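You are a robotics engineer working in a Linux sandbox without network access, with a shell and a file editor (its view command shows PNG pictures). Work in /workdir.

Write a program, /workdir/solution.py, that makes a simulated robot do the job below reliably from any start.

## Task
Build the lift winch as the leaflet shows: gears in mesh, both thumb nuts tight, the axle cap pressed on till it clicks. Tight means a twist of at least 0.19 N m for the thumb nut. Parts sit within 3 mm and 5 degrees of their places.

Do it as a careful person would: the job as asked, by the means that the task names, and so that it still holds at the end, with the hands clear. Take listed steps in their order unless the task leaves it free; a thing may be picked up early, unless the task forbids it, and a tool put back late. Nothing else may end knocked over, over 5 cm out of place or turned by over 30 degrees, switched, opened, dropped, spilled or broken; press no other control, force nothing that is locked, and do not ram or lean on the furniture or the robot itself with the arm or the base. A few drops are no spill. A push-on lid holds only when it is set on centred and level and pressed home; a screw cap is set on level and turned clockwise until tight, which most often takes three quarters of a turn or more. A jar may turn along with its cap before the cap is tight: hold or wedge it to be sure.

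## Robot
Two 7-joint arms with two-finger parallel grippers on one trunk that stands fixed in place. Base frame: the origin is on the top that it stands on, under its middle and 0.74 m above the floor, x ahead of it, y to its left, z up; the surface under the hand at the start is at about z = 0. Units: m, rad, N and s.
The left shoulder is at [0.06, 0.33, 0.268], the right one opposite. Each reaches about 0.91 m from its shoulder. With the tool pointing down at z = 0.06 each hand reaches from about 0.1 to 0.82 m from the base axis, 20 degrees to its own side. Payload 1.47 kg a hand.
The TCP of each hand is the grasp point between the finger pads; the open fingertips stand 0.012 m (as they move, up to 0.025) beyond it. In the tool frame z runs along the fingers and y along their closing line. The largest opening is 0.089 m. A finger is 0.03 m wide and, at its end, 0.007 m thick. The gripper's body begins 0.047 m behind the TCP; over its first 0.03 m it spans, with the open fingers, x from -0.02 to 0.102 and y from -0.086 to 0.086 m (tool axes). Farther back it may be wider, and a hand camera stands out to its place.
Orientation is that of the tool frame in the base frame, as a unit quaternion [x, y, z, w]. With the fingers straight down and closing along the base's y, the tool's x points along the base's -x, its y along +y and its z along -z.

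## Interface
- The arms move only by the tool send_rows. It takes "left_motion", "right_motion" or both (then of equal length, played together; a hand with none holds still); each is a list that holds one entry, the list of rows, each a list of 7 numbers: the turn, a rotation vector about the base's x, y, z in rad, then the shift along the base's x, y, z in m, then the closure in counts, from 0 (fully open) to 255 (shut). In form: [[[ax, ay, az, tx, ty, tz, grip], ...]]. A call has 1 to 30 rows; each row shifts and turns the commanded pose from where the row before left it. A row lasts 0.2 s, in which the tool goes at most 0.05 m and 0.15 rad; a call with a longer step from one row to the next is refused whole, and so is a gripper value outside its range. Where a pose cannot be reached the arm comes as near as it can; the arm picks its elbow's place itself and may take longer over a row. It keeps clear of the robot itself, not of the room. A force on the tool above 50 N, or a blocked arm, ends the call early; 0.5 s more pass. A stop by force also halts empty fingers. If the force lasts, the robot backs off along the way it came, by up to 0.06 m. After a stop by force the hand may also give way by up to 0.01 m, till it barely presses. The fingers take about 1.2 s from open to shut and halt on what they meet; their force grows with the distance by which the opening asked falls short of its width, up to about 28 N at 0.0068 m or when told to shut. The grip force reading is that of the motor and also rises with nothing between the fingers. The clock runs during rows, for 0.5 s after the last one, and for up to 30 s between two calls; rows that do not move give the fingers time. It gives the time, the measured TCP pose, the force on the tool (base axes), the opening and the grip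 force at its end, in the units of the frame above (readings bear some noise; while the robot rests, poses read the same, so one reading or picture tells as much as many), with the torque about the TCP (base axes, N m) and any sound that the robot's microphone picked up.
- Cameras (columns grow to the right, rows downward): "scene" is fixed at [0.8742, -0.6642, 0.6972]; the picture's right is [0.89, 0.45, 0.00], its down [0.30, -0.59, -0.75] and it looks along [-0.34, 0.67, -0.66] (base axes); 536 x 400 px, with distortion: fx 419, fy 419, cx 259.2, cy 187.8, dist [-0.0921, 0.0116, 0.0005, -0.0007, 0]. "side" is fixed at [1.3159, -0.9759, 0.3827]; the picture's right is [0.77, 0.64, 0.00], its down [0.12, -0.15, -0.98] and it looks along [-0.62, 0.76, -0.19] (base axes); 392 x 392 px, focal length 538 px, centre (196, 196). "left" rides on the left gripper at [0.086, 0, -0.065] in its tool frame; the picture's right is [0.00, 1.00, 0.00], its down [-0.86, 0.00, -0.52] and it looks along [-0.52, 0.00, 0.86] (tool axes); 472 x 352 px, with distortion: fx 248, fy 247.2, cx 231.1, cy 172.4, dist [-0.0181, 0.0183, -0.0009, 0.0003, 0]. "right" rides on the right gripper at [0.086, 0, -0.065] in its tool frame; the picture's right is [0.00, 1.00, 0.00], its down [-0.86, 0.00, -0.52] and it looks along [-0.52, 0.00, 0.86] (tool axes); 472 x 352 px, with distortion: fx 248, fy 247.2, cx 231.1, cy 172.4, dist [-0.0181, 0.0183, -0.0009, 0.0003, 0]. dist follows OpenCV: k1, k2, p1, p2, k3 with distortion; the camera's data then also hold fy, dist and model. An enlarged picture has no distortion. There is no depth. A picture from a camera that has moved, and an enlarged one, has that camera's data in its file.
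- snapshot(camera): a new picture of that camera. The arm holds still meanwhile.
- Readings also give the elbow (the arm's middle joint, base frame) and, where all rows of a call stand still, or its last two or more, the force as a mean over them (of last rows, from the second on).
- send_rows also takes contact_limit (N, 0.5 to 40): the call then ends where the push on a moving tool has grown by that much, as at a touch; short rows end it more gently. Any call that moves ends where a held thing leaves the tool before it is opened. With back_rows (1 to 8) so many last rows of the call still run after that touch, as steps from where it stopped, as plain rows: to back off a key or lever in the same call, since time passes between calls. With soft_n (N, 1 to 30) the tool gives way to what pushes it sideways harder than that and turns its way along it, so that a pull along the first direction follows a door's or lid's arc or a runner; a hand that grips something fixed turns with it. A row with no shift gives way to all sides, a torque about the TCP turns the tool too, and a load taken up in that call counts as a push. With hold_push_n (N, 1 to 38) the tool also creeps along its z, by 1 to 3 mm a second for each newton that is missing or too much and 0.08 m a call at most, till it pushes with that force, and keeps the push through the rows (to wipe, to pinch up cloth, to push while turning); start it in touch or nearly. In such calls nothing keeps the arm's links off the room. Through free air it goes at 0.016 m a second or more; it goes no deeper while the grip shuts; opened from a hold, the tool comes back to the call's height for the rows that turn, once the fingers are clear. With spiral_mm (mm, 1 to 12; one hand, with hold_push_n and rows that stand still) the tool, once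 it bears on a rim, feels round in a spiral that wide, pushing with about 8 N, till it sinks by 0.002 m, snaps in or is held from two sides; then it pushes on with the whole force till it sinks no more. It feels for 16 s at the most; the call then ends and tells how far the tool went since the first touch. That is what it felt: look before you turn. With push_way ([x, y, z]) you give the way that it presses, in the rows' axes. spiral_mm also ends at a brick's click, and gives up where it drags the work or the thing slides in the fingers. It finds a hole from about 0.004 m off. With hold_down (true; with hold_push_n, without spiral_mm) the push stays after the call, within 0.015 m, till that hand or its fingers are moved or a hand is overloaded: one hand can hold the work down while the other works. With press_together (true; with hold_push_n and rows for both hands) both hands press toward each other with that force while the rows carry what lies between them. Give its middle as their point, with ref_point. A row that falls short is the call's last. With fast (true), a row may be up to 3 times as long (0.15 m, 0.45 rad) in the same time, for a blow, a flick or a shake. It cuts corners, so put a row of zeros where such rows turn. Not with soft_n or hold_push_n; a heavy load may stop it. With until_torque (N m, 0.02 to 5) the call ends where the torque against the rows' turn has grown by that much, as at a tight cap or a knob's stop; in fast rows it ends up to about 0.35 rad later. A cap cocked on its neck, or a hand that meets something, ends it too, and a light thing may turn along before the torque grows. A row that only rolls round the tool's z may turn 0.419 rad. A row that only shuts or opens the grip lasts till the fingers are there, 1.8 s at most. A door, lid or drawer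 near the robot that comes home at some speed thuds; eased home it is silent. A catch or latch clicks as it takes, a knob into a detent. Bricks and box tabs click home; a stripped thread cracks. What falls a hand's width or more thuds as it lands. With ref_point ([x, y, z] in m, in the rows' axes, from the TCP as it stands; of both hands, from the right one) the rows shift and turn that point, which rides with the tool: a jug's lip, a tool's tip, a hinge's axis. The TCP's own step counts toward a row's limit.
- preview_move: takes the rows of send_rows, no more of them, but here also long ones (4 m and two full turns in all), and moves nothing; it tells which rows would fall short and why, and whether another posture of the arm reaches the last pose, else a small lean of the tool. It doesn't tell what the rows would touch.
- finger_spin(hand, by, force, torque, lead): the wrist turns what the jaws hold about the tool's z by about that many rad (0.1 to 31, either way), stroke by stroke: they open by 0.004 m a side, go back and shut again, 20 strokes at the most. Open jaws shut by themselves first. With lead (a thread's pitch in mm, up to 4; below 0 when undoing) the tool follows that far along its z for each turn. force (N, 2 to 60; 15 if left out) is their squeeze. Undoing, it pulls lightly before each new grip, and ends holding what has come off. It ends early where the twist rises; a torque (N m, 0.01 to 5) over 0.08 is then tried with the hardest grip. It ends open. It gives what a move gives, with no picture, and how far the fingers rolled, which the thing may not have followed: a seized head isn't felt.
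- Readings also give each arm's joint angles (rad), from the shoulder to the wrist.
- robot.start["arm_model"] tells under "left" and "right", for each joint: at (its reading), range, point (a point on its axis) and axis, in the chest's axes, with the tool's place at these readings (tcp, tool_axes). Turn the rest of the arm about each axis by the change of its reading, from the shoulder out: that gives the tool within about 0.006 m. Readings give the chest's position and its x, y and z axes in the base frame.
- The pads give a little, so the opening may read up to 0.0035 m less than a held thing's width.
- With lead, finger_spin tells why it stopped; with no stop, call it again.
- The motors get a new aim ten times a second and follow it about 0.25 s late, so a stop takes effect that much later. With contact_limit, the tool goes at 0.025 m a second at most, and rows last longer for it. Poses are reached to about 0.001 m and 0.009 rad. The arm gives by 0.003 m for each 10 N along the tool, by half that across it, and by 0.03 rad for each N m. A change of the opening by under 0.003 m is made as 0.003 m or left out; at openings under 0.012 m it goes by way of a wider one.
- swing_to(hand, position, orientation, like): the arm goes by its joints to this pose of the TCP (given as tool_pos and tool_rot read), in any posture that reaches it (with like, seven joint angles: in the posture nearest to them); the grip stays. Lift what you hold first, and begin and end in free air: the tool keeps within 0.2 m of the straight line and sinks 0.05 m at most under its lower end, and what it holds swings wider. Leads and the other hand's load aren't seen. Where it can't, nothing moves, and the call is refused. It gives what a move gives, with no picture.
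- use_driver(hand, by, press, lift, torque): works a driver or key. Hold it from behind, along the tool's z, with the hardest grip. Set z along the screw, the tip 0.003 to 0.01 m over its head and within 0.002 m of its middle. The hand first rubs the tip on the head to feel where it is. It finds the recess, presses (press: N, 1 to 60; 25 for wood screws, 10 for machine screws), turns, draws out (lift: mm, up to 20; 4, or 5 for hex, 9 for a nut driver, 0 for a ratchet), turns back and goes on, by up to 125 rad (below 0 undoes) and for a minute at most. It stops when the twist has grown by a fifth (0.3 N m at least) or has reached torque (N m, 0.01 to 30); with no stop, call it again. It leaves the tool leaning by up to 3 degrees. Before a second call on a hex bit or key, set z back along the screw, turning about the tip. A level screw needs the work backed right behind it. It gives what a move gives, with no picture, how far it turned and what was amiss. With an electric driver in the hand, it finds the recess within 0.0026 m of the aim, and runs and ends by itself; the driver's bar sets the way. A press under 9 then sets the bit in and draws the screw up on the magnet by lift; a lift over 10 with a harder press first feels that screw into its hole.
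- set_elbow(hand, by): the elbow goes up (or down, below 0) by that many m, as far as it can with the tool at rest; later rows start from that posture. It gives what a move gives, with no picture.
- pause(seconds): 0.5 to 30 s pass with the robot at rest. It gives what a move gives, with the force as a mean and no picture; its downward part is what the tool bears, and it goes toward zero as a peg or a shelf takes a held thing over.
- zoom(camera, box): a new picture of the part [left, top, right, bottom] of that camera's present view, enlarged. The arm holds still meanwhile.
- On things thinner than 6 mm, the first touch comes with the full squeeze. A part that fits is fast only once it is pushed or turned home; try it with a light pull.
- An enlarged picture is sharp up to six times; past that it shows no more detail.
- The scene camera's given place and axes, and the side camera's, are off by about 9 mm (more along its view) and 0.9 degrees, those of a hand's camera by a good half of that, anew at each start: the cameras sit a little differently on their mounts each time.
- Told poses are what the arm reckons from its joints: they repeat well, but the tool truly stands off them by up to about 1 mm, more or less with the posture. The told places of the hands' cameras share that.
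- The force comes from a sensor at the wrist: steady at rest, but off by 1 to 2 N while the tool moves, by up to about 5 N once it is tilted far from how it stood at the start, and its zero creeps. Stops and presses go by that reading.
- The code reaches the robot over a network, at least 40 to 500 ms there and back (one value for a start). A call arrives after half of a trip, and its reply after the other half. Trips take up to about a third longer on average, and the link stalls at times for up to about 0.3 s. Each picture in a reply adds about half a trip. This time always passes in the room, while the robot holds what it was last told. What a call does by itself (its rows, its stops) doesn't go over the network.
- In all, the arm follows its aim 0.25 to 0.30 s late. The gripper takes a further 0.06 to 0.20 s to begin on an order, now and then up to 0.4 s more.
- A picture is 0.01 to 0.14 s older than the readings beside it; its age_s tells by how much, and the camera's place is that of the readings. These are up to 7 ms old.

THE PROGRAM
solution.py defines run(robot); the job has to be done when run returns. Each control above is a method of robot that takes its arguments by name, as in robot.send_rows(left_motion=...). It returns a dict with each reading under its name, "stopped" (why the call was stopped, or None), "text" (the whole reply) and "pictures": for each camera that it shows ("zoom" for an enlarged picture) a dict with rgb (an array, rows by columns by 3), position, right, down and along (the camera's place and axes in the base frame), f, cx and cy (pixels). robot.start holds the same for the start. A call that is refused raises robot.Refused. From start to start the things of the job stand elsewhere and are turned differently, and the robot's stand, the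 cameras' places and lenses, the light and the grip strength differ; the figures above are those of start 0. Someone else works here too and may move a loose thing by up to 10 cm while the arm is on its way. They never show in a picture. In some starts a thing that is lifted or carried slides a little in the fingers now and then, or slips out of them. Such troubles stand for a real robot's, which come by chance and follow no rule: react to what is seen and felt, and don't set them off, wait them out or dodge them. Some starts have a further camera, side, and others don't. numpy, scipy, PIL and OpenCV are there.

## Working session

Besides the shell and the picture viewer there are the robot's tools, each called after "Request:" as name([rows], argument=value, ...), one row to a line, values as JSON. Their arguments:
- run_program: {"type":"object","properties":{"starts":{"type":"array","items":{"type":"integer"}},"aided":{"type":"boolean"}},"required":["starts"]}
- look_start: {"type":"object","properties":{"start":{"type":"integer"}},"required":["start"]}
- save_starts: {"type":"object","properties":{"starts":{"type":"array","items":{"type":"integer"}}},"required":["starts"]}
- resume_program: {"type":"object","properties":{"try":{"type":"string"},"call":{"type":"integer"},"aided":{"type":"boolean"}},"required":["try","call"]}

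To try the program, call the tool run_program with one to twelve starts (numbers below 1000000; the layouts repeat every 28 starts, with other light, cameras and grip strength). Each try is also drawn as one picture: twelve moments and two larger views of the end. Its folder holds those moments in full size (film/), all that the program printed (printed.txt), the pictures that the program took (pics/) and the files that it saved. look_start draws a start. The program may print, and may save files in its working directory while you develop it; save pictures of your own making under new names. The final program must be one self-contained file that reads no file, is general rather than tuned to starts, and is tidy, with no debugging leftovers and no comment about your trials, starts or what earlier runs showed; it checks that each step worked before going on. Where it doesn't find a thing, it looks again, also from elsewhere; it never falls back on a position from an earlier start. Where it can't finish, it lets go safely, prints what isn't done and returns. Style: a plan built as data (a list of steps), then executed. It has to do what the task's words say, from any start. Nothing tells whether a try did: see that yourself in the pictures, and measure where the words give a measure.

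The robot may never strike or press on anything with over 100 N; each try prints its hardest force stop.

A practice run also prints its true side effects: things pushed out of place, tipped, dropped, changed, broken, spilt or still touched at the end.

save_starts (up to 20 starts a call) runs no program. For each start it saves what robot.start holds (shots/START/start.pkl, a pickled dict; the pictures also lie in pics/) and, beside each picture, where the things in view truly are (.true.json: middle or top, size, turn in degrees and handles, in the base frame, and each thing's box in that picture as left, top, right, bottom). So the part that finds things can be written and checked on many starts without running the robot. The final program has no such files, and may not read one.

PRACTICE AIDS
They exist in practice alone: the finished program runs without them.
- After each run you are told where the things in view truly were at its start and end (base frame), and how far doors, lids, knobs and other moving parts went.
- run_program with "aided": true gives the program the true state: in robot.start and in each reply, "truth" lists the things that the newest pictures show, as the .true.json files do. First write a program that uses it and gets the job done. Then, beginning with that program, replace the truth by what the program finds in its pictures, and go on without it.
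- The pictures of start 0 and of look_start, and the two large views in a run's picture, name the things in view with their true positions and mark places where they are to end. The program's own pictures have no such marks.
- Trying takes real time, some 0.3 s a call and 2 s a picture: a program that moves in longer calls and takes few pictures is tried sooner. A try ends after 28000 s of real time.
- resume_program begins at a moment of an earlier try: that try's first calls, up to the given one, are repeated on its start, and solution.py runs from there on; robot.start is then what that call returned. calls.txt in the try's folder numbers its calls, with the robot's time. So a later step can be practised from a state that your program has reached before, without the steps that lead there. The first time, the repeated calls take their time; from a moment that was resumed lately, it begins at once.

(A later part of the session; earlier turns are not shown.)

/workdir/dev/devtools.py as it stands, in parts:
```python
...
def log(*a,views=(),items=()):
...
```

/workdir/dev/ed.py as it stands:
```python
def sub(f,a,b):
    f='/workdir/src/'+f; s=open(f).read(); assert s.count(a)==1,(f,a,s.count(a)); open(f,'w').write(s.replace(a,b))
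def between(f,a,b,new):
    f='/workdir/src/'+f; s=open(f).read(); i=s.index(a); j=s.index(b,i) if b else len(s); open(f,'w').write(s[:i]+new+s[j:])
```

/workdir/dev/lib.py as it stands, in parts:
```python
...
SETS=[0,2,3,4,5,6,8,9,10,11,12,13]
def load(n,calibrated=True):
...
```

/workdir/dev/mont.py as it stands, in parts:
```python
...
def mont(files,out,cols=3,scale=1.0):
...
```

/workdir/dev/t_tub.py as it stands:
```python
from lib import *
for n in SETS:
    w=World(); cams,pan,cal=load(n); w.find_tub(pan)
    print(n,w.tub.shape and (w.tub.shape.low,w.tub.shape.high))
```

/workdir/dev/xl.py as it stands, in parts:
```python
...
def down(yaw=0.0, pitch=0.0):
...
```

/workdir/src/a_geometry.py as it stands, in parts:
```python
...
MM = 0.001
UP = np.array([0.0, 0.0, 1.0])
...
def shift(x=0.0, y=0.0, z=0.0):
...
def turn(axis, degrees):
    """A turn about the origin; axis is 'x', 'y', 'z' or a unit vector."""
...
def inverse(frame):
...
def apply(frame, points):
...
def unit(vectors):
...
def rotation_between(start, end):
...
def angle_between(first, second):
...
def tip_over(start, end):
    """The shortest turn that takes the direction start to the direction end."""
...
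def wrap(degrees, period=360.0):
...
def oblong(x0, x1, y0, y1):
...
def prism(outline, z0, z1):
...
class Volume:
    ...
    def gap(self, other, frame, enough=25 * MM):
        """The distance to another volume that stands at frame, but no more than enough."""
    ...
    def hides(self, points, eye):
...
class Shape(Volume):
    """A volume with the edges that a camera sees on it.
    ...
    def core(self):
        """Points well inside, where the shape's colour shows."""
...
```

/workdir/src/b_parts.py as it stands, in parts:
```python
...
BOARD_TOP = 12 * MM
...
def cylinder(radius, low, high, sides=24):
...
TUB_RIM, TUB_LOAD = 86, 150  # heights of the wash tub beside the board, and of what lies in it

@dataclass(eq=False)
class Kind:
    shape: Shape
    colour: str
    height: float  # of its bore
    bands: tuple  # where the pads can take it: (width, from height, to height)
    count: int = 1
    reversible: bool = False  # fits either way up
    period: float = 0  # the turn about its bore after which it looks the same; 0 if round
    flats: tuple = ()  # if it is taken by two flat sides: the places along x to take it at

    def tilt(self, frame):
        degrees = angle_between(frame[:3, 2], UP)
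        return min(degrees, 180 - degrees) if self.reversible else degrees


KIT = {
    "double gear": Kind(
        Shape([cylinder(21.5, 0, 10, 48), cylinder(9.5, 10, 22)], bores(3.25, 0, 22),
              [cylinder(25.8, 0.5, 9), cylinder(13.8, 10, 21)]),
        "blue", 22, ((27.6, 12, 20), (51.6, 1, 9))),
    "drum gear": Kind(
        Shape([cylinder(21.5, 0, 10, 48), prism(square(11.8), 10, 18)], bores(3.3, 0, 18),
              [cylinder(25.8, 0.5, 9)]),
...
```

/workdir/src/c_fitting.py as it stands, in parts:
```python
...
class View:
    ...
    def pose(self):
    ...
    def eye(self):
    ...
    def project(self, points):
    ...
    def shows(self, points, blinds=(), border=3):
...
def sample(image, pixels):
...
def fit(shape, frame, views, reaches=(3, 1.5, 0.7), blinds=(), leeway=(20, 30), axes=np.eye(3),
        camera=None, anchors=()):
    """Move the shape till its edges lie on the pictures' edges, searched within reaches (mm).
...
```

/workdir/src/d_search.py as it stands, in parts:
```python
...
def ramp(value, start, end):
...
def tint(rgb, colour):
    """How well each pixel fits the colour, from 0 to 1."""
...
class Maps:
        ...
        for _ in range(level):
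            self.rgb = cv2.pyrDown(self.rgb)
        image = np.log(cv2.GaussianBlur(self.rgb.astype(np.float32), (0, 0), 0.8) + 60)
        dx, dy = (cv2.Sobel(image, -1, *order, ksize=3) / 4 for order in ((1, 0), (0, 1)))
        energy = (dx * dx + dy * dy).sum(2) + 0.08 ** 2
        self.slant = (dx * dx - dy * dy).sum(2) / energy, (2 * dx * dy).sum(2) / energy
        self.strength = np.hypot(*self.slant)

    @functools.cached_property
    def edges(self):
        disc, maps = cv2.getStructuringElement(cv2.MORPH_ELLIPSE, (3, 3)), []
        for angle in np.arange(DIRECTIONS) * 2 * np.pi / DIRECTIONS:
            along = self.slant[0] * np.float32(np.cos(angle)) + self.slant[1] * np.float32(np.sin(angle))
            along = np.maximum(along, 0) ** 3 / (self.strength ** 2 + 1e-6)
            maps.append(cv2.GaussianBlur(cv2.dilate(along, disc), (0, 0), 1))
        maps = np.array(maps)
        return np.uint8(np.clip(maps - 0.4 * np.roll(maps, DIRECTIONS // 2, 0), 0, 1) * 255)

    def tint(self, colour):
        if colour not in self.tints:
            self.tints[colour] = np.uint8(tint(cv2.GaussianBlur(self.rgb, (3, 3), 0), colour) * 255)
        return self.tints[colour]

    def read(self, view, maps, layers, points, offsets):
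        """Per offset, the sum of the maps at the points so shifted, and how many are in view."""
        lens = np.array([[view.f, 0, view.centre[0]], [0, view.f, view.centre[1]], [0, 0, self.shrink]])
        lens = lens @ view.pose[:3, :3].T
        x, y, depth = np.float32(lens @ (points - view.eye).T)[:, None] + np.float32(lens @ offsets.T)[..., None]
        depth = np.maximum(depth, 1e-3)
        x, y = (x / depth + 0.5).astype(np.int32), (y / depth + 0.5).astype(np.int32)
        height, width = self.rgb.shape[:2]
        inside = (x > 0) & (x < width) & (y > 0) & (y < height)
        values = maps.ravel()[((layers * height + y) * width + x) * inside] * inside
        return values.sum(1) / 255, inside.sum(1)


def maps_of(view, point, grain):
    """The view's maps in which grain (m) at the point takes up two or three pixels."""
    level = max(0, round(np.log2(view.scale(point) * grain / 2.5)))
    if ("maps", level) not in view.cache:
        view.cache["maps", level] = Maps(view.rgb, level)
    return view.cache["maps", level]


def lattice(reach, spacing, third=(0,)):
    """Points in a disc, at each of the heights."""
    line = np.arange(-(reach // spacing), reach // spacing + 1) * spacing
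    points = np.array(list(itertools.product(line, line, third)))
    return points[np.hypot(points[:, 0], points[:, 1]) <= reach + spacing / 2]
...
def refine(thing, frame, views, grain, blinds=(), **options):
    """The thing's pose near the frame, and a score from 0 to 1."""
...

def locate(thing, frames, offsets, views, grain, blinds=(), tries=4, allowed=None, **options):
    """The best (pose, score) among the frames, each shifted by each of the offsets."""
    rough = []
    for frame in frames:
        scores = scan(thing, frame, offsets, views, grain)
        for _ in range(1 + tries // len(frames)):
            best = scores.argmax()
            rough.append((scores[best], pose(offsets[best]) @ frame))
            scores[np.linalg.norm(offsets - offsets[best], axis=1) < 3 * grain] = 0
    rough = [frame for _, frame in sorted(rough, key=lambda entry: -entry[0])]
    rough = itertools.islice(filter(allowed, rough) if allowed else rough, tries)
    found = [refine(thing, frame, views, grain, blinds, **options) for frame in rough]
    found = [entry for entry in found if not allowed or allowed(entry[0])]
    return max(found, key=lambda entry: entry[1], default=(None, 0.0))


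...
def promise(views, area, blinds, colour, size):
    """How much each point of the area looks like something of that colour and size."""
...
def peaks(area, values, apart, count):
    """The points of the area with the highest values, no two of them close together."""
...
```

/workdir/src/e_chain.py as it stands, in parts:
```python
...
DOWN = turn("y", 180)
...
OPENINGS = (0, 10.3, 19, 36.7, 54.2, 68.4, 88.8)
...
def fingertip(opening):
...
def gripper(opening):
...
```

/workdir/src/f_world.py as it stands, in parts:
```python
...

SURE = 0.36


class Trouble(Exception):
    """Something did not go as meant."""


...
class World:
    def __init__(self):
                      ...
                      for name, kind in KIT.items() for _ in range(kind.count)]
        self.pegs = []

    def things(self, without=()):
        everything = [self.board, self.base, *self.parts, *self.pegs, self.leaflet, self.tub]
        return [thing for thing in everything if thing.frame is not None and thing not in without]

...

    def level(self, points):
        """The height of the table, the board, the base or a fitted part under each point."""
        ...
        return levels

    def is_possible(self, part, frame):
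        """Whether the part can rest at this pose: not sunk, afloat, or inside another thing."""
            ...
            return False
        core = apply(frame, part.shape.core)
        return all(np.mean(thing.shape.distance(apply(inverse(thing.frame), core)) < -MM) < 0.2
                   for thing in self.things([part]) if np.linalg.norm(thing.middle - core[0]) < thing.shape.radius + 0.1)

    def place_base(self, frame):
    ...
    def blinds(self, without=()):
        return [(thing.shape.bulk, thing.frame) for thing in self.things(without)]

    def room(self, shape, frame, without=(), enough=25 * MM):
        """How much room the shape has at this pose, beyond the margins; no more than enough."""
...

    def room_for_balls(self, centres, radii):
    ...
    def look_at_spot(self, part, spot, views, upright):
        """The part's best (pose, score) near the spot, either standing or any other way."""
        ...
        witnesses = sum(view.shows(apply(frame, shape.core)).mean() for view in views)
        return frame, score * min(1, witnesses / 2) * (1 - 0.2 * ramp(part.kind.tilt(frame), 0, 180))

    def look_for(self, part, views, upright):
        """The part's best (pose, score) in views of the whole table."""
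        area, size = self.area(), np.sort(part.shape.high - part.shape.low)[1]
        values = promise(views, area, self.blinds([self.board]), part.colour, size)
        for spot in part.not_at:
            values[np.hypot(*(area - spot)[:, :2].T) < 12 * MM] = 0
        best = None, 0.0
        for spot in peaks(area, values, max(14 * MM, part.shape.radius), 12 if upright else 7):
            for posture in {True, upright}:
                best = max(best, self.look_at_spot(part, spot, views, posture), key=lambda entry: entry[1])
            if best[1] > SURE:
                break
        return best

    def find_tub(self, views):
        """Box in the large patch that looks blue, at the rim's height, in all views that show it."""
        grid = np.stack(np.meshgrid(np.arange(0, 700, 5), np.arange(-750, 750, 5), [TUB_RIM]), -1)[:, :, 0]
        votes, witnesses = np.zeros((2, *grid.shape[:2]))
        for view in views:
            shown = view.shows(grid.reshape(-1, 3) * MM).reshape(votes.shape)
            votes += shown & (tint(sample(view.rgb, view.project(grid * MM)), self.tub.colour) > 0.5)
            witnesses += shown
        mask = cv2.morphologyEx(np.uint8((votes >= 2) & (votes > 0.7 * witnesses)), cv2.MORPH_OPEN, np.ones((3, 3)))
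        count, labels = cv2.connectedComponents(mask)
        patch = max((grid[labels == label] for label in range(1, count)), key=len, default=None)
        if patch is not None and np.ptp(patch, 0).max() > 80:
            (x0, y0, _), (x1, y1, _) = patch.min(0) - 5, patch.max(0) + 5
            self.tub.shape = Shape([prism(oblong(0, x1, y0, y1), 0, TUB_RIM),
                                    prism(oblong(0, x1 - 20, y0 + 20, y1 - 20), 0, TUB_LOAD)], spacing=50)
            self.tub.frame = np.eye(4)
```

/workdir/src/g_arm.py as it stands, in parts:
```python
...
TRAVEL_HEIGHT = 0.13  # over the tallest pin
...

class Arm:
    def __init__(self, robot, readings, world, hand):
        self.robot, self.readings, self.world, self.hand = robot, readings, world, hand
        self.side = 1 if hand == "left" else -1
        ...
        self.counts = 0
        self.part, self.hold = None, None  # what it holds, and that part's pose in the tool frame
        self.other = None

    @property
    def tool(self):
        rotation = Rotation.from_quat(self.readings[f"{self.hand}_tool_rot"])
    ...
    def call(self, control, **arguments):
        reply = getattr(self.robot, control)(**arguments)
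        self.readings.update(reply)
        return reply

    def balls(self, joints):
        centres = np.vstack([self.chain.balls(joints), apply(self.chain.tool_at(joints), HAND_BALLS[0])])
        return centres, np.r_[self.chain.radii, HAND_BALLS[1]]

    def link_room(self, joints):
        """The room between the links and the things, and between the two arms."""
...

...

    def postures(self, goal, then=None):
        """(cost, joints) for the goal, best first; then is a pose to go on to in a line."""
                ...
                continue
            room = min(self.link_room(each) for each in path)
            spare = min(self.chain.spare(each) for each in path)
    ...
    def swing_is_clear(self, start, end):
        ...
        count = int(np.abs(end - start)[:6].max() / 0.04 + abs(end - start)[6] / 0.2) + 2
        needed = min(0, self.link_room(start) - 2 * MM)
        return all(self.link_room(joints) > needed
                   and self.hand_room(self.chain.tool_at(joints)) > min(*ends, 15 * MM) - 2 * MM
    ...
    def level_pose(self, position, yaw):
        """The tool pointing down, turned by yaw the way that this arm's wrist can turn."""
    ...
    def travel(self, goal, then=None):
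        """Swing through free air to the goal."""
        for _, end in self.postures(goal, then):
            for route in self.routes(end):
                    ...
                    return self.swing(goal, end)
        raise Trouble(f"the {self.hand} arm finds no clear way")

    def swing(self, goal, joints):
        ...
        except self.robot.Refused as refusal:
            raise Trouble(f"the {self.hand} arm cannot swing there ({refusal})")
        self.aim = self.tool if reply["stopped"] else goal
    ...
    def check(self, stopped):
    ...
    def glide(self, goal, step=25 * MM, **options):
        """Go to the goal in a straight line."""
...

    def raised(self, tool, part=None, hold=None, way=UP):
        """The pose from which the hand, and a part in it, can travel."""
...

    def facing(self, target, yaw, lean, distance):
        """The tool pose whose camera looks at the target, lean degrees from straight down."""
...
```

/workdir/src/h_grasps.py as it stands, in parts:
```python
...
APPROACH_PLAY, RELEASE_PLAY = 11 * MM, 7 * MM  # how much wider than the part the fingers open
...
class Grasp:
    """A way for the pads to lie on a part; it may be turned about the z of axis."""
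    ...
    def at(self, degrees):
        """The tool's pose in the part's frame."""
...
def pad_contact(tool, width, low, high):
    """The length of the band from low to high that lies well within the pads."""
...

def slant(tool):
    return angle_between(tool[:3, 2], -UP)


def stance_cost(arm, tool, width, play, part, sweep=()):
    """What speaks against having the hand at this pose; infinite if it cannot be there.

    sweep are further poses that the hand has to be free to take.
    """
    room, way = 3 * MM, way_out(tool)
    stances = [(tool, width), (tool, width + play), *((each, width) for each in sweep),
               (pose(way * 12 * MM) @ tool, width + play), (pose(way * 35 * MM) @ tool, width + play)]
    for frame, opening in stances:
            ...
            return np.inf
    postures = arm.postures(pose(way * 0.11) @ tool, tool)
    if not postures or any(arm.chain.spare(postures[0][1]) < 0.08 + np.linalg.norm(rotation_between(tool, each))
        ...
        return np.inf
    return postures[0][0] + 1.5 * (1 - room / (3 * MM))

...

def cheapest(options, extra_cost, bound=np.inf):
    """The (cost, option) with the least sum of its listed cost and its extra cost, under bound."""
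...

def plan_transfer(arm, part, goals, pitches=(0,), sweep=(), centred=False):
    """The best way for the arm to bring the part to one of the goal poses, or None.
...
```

View /workdir/pics/m.png

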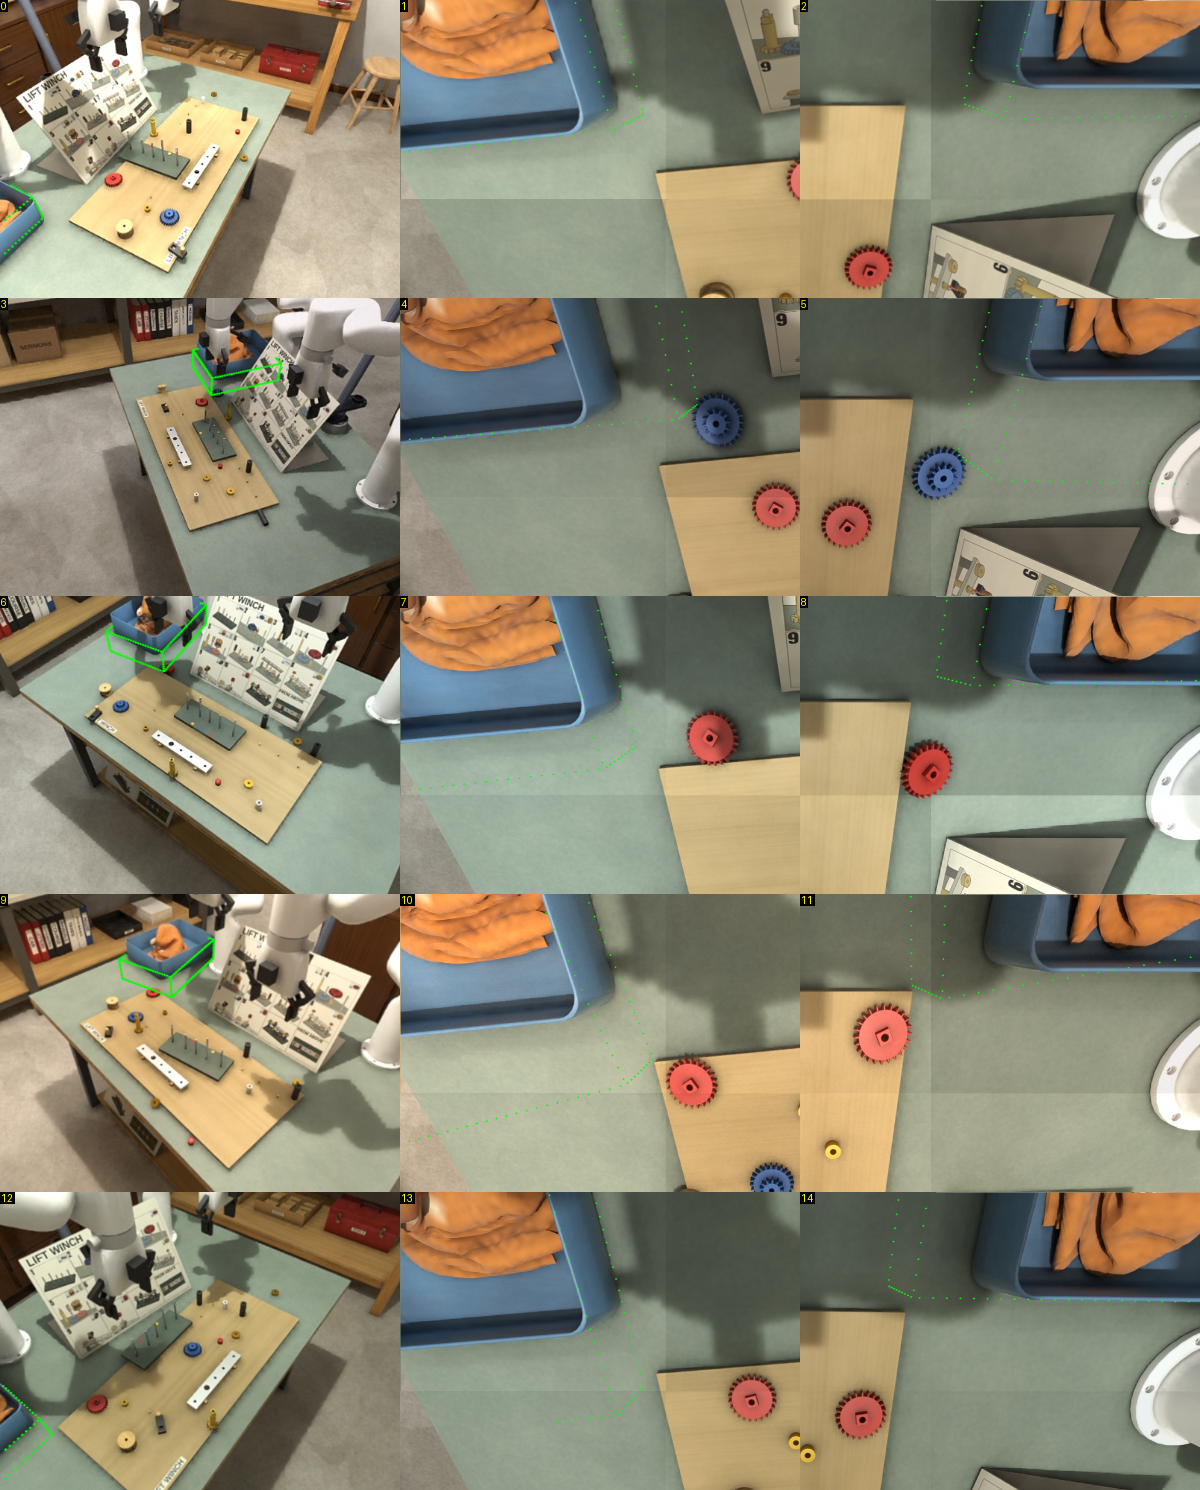

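```bash
cd /workdir/dev && python - <<'E'
from ed import *
between('f_world.py','    def find_tub',None,'''    def find_tub(self, views):
        """Box in the large patch that looks blue at its foot and its rim in all views that show it."""
        grid = np.stack(np.meshgrid(np.arange(0, 700, 5), np.arange(-750, 750, 5), [0]), -1)[:, :, 0]
        votes, witnesses = np.zeros((2, *grid.shape[:2]))
        for view, points in itertools.product(views, (grid * MM, (grid + UP * TUB_RIM) * MM)):
            shown = view.shows(points.reshape(-1, 3)).reshape(votes.shape)
            votes += shown & (tint(sample(view.rgb, view.project(points)), self.tub.colour) > 0.5)
            witnesses += shown
        mask = cv2.morphologyEx(np.uint8((votes >= 2) & (votes > 0.8 * witnesses)), cv2.MORPH_OPEN, np.ones((3, 3)))
        count, labels = cv2.connectedComponents(mask)
        patch = max((grid[labels == label] for label in range(1, count)), key=len, default=None)
        if patch is not None and np.ptp(patch, 0).max() > 80:
            (_, y0, _), (x1, y1, _) = patch.min(0) - 5, patch.max(0) + 5
            self.tub.shape = Shape([prism(oblong(0, x1, y0, y1), 0, TUB_RIM),
                                    prism(oblong(0, x1 - 20, y0 + 20, y1 - 20), 0, TUB_LOAD)], spacing=50)
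            self.tub.frame = np.eye(4)
''')
E
python t_tub.py
```

```text
0 (array([ 0.  , -0.64,  0.  ]), array([ 0.32, -0.47,  0.15]))
2 (array([ 0.   , -0.645,  0.   ]), array([ 0.32 , -0.535,  0.15 ]))
3 (array([ 0.  , -0.64,  0.  ]), array([ 0.32 , -0.465,  0.15 ]))
4 (array([ 0.  , -0.63,  0.  ]), array([ 0.315, -0.46 ,  0.15 ]))
5 (array([ 0.   , -0.645,  0.   ]), array([ 0.32, -0.48,  0.15]))
6 None
8 (array([ 0.   , -0.645,  0.   ]), array([ 0.32 , -0.465,  0.15 ]))
9 (array([ 0.   , -0.655,  0.   ]), array([ 0.33, -0.54,  0.15]))
10 (array([ 0.  , -0.65,  0.  ]), array([ 0.32 , -0.515,  0.15 ]))
11 (array([ 0.  , -0.65,  0.  ]), array([ 0.325, -0.475,  0.15 ]))
12 (array([ 0.  , -0.64,  0.  ]), array([ 0.32, -0.42,  0.15]))
13 (array([ 0.   , -0.645,  0.   ]), array([ 0.32, -0.42,  0.15]))
```

```bash
cd /workdir/dev && cat > t_x.py <<'E'
from lib import *
ims=[]
for n in SETS:
    cams,views,cal=load(n)
    grid = np.stack(np.meshgrid(np.arange(0, 700, 5), np.arange(-750, 750, 5), [0]), -1)[:, :, 0]
    votes, witnesses = np.zeros((2, *grid.shape[:2]))
    for view, points in itertools.product(views, (grid * MM, (grid + UP * TUB_RIM) * MM)):
        shown = view.shows(points.reshape(-1, 3)).reshape(votes.shape)
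        votes += shown & (tint(sample(view.rgb, view.project(points)), 'blue') > 0.5)
        witnesses += shown
    im=np.zeros((*votes.shape,3),np.uint8); im[...,0]=witnesses*20; im[...,1]=(votes/(witnesses+1e-3))*200; im[...,2]=255*((votes>=2)&(votes>.6*witnesses))
    ims.append(im)
mont(ims,'/workdir/pics/m.png',6,1.4)
E
python t_x.py
```

```text
(no output)
```

View /workdir/pics/m.png

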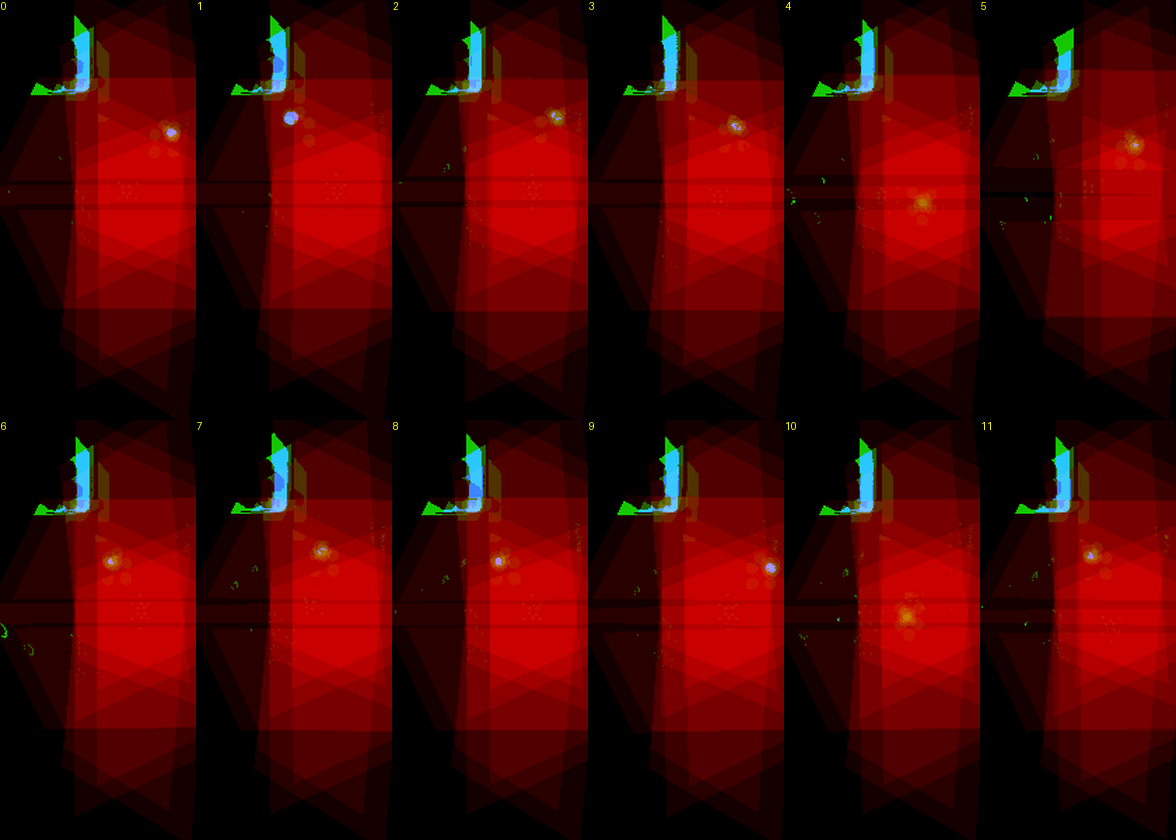

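```bash
cd /workdir/dev && python - <<'E'
from ed import *
sub('f_world.py','votes > 0.8 * witnesses','votes > 0.6 * witnesses')

# ---------------- world
sub('f_world.py','''SURE = 0.36


class Trouble(Exception):
    """Something did not go as meant."""
''','''SURE, DOUBTFUL = 0.36, 0.18  # scores of a part's fit


class Trouble(Exception):
    """Something did not go as meant."""


class NoWay(Trouble):
    """An arm cannot get to a pose; nothing has moved."""
''')
sub('f_world.py','''        self.pegs = []
''','''        self.bumps = []  # where a finger has met something that is not known otherwise
        self.clear_spots = []  # places on the board that look bare
''')
sub('f_world.py','*self.pegs','*self.bumps')
sub('f_world.py','''    def level(self''','''    def loose(self):
        return [part for part in self.parts if part.seat is None]

    def level(self''')
sub('f_world.py','''    def room(self, shape''','''    def hidden_share(self, part, eye):
        points = apply(part.frame, part.shape.core)
        return np.any([volume.hides(apply(inverse(frame), points), apply(inverse(frame), eye))
                       for volume, frame in self.blinds([part, *self.bumps])], 0).mean()

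    def room(self, shape''')
sub('f_world.py','''for thing in self.things(without)]

    def hidden''','''for thing in self.things([*without, *self.bumps])]

    def hidden''')
sub('f_world.py','self.blinds([part, *self.bumps])]','self.blinds([part])]')
between('f_world.py','    def look_for','    def find_tub','''    def look_for(self, part, views, upright):
        """The part's best (pose, score) in views of the whole table."""
        area, size = self.area(), np.sort(part.shape.high - part.shape.low)[1]
        values = promise(views, area, self.blinds([self.board]), part.colour, size)
        best = None, 0.0
        for spot in peaks(area, values, max(14 * MM, part.shape.radius), 12 if upright else 7):
            for posture in {True, upright}:
                best = best_of([best, self.look_at_spot(part, spot, views, posture)])
            if best[1] > SURE:
                break
        return best

    def find_parts(self, views):
        """Bear out the loose parts' poses, and look for those that are not where they were."""
        for part in self.loose():
            if part.frame is not None:
                frame, score = refine(part, part.frame, views, 3 * MM, self.blinds([part]), leeway=(8, 15))
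                part.frame = frame if score > 0.8 * SURE else None
        for upright, least in ((True, SURE), (False, DOUBTFUL)):
            for part in self.loose():
                if part.frame is None:
                    frame, score = self.look_for(part, views, upright)
                    log("search", part.name, upright, score, frame)
                    part.frame = part.kind.right_way_up(frame) if score > least else None

    def close_fit(self, part, views):
        """The part's best (pose, score) near where it is thought to be, in close views of it."""
        kind, middle, blinds = part.kind, pose(part.middle), self.blinds([part])
        frames = [part.frame @ turn("z", roll) for roll in np.arange(0, kind.period % 360 or 1, 22.5)]
        if not kind.reversible:
            frames.append(middle @ turn(part.frame[:3, 0], 180) @ inverse(middle) @ part.frame)
        frames += [self.look_at_spot(part, part.middle * (1, 1, 0), views, upright)[0] for upright in (True, False)]
        found = [refine(part, frame, views, 2.5 * MM, blinds) for frame in frames if frame is not None]
        log("candidates", [(round(kind.tilt(f)), round(s, 2)) for f, s in found])
        frame, score = best_of((frame, score * kind.likelihood(frame)) for frame, score in found
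                               if self.is_possible(part, frame))
        if frame is None:
            return None, 0.0
        frame = kind.right_way_up(frame)
        if kind.tilt(frame) < max(3, np.degrees(2 * MM / part.shape.radius)):
            middle = pose(apply(frame, part.shape.middle))
            frame = middle @ tip_over(frame[:3, 2], UP) @ inverse(middle) @ frame
            frame, _ = fit(part.shape, frame, views, (1, 0.6), blinds, (5, (0.01, 0.01, 10)))
        return frame, score

    def track(self, thing, views, reach, yaws, grain):
        """The best (pose, score) of a large thing that stands within reach of where it was."""
        middle = pose(thing.middle)
        frames = [middle @ turn("z", yaw) @ inverse(middle) @ thing.frame for yaw in yaws]
        return locate(thing, frames, lattice(reach, grain), views, grain, leeway=((30, 30, 0.1), (0.01, 0.01, 10)))

    def find_clear_spots(self, views):
        xs, ys = np.arange(-0.11, 0.07, 0.01), np.arange(-0.24, 0.29, 0.01)
        area = apply(self.board.frame, list(itertools.product(xs, ys, [BOARD_TOP])))
        clutter = promise(views, area, [], "any", 40 * MM)
        self.clear_spots = [spot + BOARD_TOP * UP for spot in peaks(area, -clutter, 0.045, 10)]

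''')
sub('f_world.py','''        return frame, score * min(1, witnesses / 2) * (1 - 0.2 * ramp(part.kind.tilt(frame), 0, 180))''',
'''        return frame, score * min(1, witnesses / 2) * part.kind.likelihood(frame) ** 2''')
sub('f_world.py','''        core = apply(frame, part.shape.core)
        return all(''','''        core = apply(frame, part.shape.core)
        if any(np.linalg.norm(core.mean(0) - place) < 8 * MM for place in part.not_at):
            return False
        return all(''')
sub('f_world.py','''for thing in self.things([part]) if np.linalg.norm(thing.middle - core[0]) < thing.shape.radius + 0.1)''',
'''for thing in self.things([part, *self.bumps])
                   if np.linalg.norm(thing.middle - core[0]) < thing.shape.radius + 0.1)''')
sub('b_parts.py','''if self.reversible else degrees
''','''if self.reversible else degrees

    def likelihood(self, frame):
        return 1 - self.tilt(frame) / 1800

    def right_way_up(self, frame):
        if self.reversible and frame[2, 2] < 0:
            return frame @ shift(z=self.height * MM) @ turn("x", 180)
        return frame
''')
sub('d_search.py','''def locate(thing''','''def best_of(found):
    """The (pose, score) with the highest score."""
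    return max(found, key=lambda entry: entry[1], default=(None, 0.0))


def locate(thing''')
sub('d_search.py','''    found = [entry for entry in found if not allowed or allowed(entry[0])]
    return max(found, key=lambda entry: entry[1], default=(None, 0.0))
''','''    return best_of(entry for entry in found if not allowed or allowed(entry[0]))
''')

# ---------------- arm
sub('g_arm.py','''        self.other = None
''','''        self.other = None
        self.parking = self.level_pose((0.42, self.side * 0.47, 0.3), 120)
        self.parked_balls = self.balls(next(self.chain.postures(self.parking)))
''')
sub('g_arm.py','''        self.readings.update(reply)
        return reply
''','''        self.readings.update(reply)
        if self.part and ("left the tool" in (reply["stopped"] or "") or self.opening < self.width - 5 * MM):
            name, self.part, self.aim = self.part.name, None, self.tool
            raise Trouble(f"the {name} slipped out of the fingers")
        return reply
''')
sub('g_arm.py','''part's pose in the tool frame
''','''part's pose in the tool frame
        self.width = 0  # the opening at which it took the part
''')
between('g_arm.py','    def link_room','    def postures','''    def link_room(self, joints, other_balls):
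        """The room between the links and the things, and between the two arms."""
        (centres, radii), (others, other_radii) = self.balls(joints), other_balls
        between = np.linalg.norm(centres[:, None] - others, axis=2) - radii[:, None] - other_radii
        links = slice(len(self.chain.radii))
        return min(between.min() - 20 * MM, self.world.room_for_balls(centres[links], radii[links]))

    def lowest(self, tool):
        """The height of the lowest point of the hand, or of the part in it."""
        heights = [apply(tool, gripper(0).corners)[:, 2].min()]
        if self.part:
            heights.append(apply(tool @ self.hold, self.part.shape.corners)[:, 2].min())
        return min(heights)

    def hand_room(self, tool):
        """The room round the hand, also over any part that stands where it is not expected."""
        room = self.world.room(gripper(self.opening), tool, enough=min(25 * MM, self.lowest(tool) - 0.09))
        return self.world.room(self.part.shape, tool @ self.hold, enough=room) if self.part else room

''')
sub('g_arm.py','min(self.link_room(each) for each in path)','min(self.link_room(each, self.other.parked_balls) for each in path)')
sub('g_arm.py','''        needed = min(0, self.link_room(start) - 2 * MM)
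        return all(self.link_room(joints) > needed''','''        other_balls = self.other.balls(self.other.joints)
        needed = min(0, self.link_room(start, other_balls) - 2 * MM)
        return all(self.link_room(joints, other_balls) > needed''')
sub('g_arm.py','''        """Swing through free air to the goal."""
''','''        """Swing through free air to the goal, with the other arm out of the way."""
        if goal is not self.parking:
            self.other.park()
''')
sub('g_arm.py','raise Trouble(f"the {self.hand} arm finds no clear way")','raise NoWay(f"the {self.hand} arm finds no clear way")')
sub('g_arm.py','raise Trouble(f"the {self.hand} arm cannot swing','raise NoWay(f"the {self.hand} arm cannot swing')
between('g_arm.py','    def raised','    def facing','''    def raised(self, tool, way=UP):
        """The pose from which the hand, and a part in it, can travel."""
        return pose(way * max(0, TRAVEL_HEIGHT - self.lowest(tool)) / way[2]) @ tool

    def rise(self, **options):
        goal = self.raised(self.aim, way_out(self.aim))
        if np.linalg.norm(goal - self.aim) > MM:
            self.check(self.glide(goal, **options))

    def is_parked(self):
        return np.linalg.norm((self.parking - self.tool)[:3, 3]) < 0.02

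    def park(self):
        if not self.is_parked():
            self.travel(self.parking)

    def with_eye_at(self, eye, yaw):
        """The tool pointing down and turned by yaw, with its camera at the eye."""
        return self.level_pose(eye, yaw) @ pose(-self.mount[:3, 3])

''')
sub('g_arm.py','''

class Arm:''','''

def slant(tool):
    return angle_between(tool[:3, 2], -UP)


def way_out(tool):
    """The steepest direction in which the hand can leave without moving along its closing line."""
    return -tool[:3, 2] if slant(tool) < 6 else unit(UP - tool[:3, 1] * tool[2, 1])


class Arm:''')

# ---------------- grasps
between('h_grasps.py','@functools.cache\ndef grasps','def stance_cost','''@functools.cache
def grasps(kind, pitch):
    """The grasps across the bore, with the tool pitched by so many degrees from it."""
    found = []
    turns = (0,) if kind.flats else tuple(range(0, 360, 15))
    beyond = 12 * abs(np.sin(np.radians(pitch)))
    for rank, (width, low, high) in enumerate(kind.bands):
        stride = 4 if high - low > 15 else 2 if pitch else 1.25
        asides = (0,) if kind.flats and not pitch else (0, 4, -4, 7.5, -7.5, 11, -11)
        depths = np.arange(low + 1 - beyond, high + beyond, stride)
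        for place, aside, depth in itertools.product(kind.flats or (0,), asides, depths):
            tool = shift(aside * MM, 0, depth * MM) @ DOWN @ turn("y", pitch) @ shift(z=-fingertip(width * MM))
            contact = pad_contact(tool, width * MM, low, high)
            cost = rank + abs(aside) / 8 + 3 * abs(1 - contact / min(high - low, 22)) + abs(place) / 15
            for side in (0, 180) if kind.flats else (0,):
                grasp = Grasp(shift(place * MM) @ turn("z", side), tool, width * MM, turns, cost)
                if contact >= 4 and kind.shape.bulk.gap(gripper((width + 3) * MM), grasp.at(0), 2 * MM) > MM:
                    found.append(grasp)
    return found


@functools.cache
def end_grasps(kind):
    """The grasps by the two ends."""
    axis = shift(z=kind.height / 2 * MM) @ turn("y", 90) if kind.flats else np.eye(4)
    low, high = np.sort(apply(inverse(axis), kind.shape.corners)[:, 2])[[0, -1]]
    if high - low + APPROACH_PLAY > OPENINGS[-1] * MM:
        return []
    found, around = [], tuple(range(0, 360, 15))
    for side, aside, past in itertools.product((90, -90), (0, 6, -6, 11, -11), (3, 5, 8)):
        tool = shift(z=(low + high) / 2) @ turn("x", side) @ shift(aside * MM, 0, past * MM - fingertip(high - low))
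        for turns in zip(around) if kind.flats else [around]:
            found.append(Grasp(axis, tool, high - low, turns, 1 + abs(aside) / 8 + (8 - past) / 4))
    return found


def landings(kind, hold, width):
    """(cost, tool pose) for setting a part that is so held down at the origin, best first.

    The more upright the better; tilted by less than its foot allows, it settles by itself.
    """
    corners, hand = kind.shape.bulk.corners, gripper(width).corners
    foot = np.abs(corners[corners[:, 2] < 2.5 * MM, 1]).max()
    tipping = np.degrees(np.arctan2(foot, kind.shape.core[:, 2].mean()))
    upright = wrap(np.degrees(np.arctan2(hold[0, 2], -hold[2, 2])), 180)
    found = []
    for pitch in (np.clip(upright, -65, 65), *range(-65, 66, 5)):
        tool = DOWN @ turn("y", pitch)
        frame = tool @ hold
        bottom, tilt = apply(frame, corners)[:, 2].min(), kind.tilt(frame)
        fall = max(0, bottom + 2 * MM - apply(tool, hand)[:, 2].min())
        cost = (pitch / 50) ** 2 + fall / (3 * MM) + tilt / 12 + 6 * ramp(tilt / tipping, 0.45, 1)
        found.append((cost, pose((*-apply(frame, kind.shape.middle)[:2], fall - bottom)) @ tool))
    return sorted(found, key=lambda entry: entry[0])


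@functools.cache
def handling_grasps(kind):
    """(cost, grasp) for all grasps, where the cost tells how well the part can be set down."""
    every = [grasp for pitch in range(-135, 136, 15) for grasp in grasps(kind, pitch)] + end_grasps(kind)
    return [(0.6 * grasp.cost + landings(kind, inverse(grasp.at(grasp.turns[0])), grasp.width)[0][0], grasp)
            for grasp in every]


''')
between('h_grasps.py','@dataclass\nclass Transfer','def cheapest','''@dataclass
class Transfer:
    """How a part is to be taken, and the pose that it is to be brought to, if one is chosen."""
    cost: float
    arm: Arm
    grasp: Grasp
    pick: np.ndarray  # the tool's pose
    goal: np.ndarray = None


''')
between('h_grasps.py','def plan_transfer',None,'''def best_stance(arm, part, frame, grasp, play, bound, sweep=()):
    """The best (cost, tool pose) for the grasp on the part at the frame.

    sweep are the turns (degrees) about the bore that the hand has to be free to make.
    """
    def extra_cost(tool, _):
        turned = [frame @ turn("z", degrees) @ inverse(frame) @ tool for degrees in sweep]
        return stance_cost(arm, tool, grasp.width, play, part, turned)

    tools = [frame @ grasp.at(degrees) for degrees in grasp.turns]
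    options = [((slant(tool) / 40) ** 2 + 4 * tool[2, 1] ** 2, tool) for tool in tools if slant(tool) < 68]
    return cheapest(options, extra_cost, bound)


def plan_transfer(arm, part, goal, sweep):
    """The best way for the arm to bring the part to the goal, holding it along its bore; or None."""
    ends = {}

    def both_ends(grasp, bound):
        picking, pick = best_stance(arm, part, part.frame, grasp, APPROACH_PLAY, bound)
        if pick is None:
            return np.inf
        placing, place = best_stance(arm, part, goal, grasp, RELEASE_PLAY, bound - picking, sweep)
        ends[grasp] = pick, place
        return np.inf if place is None else picking + placing

    cost, grasp = cheapest([(grasp.cost, grasp) for grasp in grasps(part.kind, 0)], both_ends)
    if grasp is None:
        return None
    pick, place = ends[grasp]
    return Transfer(cost, arm, grasp, pick, place @ inverse(pick) @ part.frame)


def plan_handling(arm, part):
    """The best way for the arm to take the part so as to set it down upright; or None."""
    picks = {}

    def picking(grasp, bound):
        cost, picks[grasp] = best_stance(arm, part, part.frame, grasp, APPROACH_PLAY, bound)
        return np.inf if picks[grasp] is None else cost

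    cost, grasp = cheapest(handling_grasps(part.kind), picking)
    return None if grasp is None else Transfer(cost, arm, grasp, picks[grasp])


def plan_landing(arm):
    """The tool pose at which to set the held part down on a clear spot of the board; or None."""
    world, part = arm.world, arm.part
    yard = Shape([cylinder(part.shape.radius / MM + 12, 3, 20, 12)])
    spots = [spot for spot in world.clear_spots if world.room(yard, pose(spot)) > 0] or world.clear_spots
    options = [(cost + 0.3 * rank, pose(spot) @ turn("z", yaw) @ tool)
               for cost, tool in landings(part.kind, arm.hold, arm.width)[:5]
               for rank, spot in enumerate(spots) for yaw in range(0, 360, 30)]

    def extra_cost(tool, _):
        if world.room(part.shape, tool @ arm.hold @ shift(), [world.board]) < 0:
            return np.inf
        return stance_cost(arm, tool, arm.width, RELEASE_PLAY, part)

    return cheapest(options, extra_cost)[1]
''')
sub('h_grasps.py','tool @ arm.hold @ shift(), [world.board]','tool @ arm.hold, [world.board]')
between('h_grasps.py','    postures = arm.postures(pose(way','    return postures[0][0]','''    postures = arm.postures(pose(way * max(0.03, 0.155 - tool[2, 3]) / way[2]) @ tool, tool)
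    roll = max((np.linalg.norm(rotation_between(tool, each)) for each in sweep), default=0)
    if not postures or 2.9 - abs(postures[0][1][6]) < roll:
        return np.inf
''')
E
python t_tub.py | head -3; python - <<'E'
import pickle,numpy as np
s=pickle.load(open('/workdir/shots/1/start.pkl','rb')); print(np.round(s['arm_model']['left']['range'],2)); print(s.keys())
E
grep -n "spun" ../runs/018*/log.txt | cut -c1-700 | tail -2
```

```text
0 (array([ 0.  , -0.64,  0.  ]), array([ 0.32, -0.42,  0.15]))
2 (array([ 0.   , -0.645,  0.   ]), array([ 0.325, -0.42 ,  0.15 ]))
3 (array([ 0.  , -0.64,  0.  ]), array([ 0.32, -0.42,  0.15]))
[[-3.05  3.05]
 [-2.02  2.06]
 [-3.05  3.05]
 [-0.05  3.16]
 [-3.05  3.05]
 [-1.66  3.11]
 [-3.05  3.05]]
dict_keys(['stopped', 'text', 'time', 'left_tool_pos', 'left_tool_rot', 'left_ft_force', 'left_ft_torque', 'left_gripper_width', 'left_gripper_force', 'left_joint angles', 'left_elbow', 'right_tool_pos', 'right_tool_rot', 'right_ft_force', 'right_ft_torque', 'right_gripper_width', 'right_gripper_force', 'right_joint angles', 'right_elbow', 'chest position', 'chest axes', 'pictures', 'arm_model'])
32:756s c332 spun 0]] | fingers rolled: 3.002 | strokes: 3 {'stopped': None, 'fingers rolled': 3.002}
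34:780s c334 spun 0]] | fingers rolled: 2.409 | strokes: 3 | stopped: the twist at the wrist rose to the torque asked for {'stopped': 'the twist at the wrist rose to the torque asked for', 'fingers rolled': 2.409}
```

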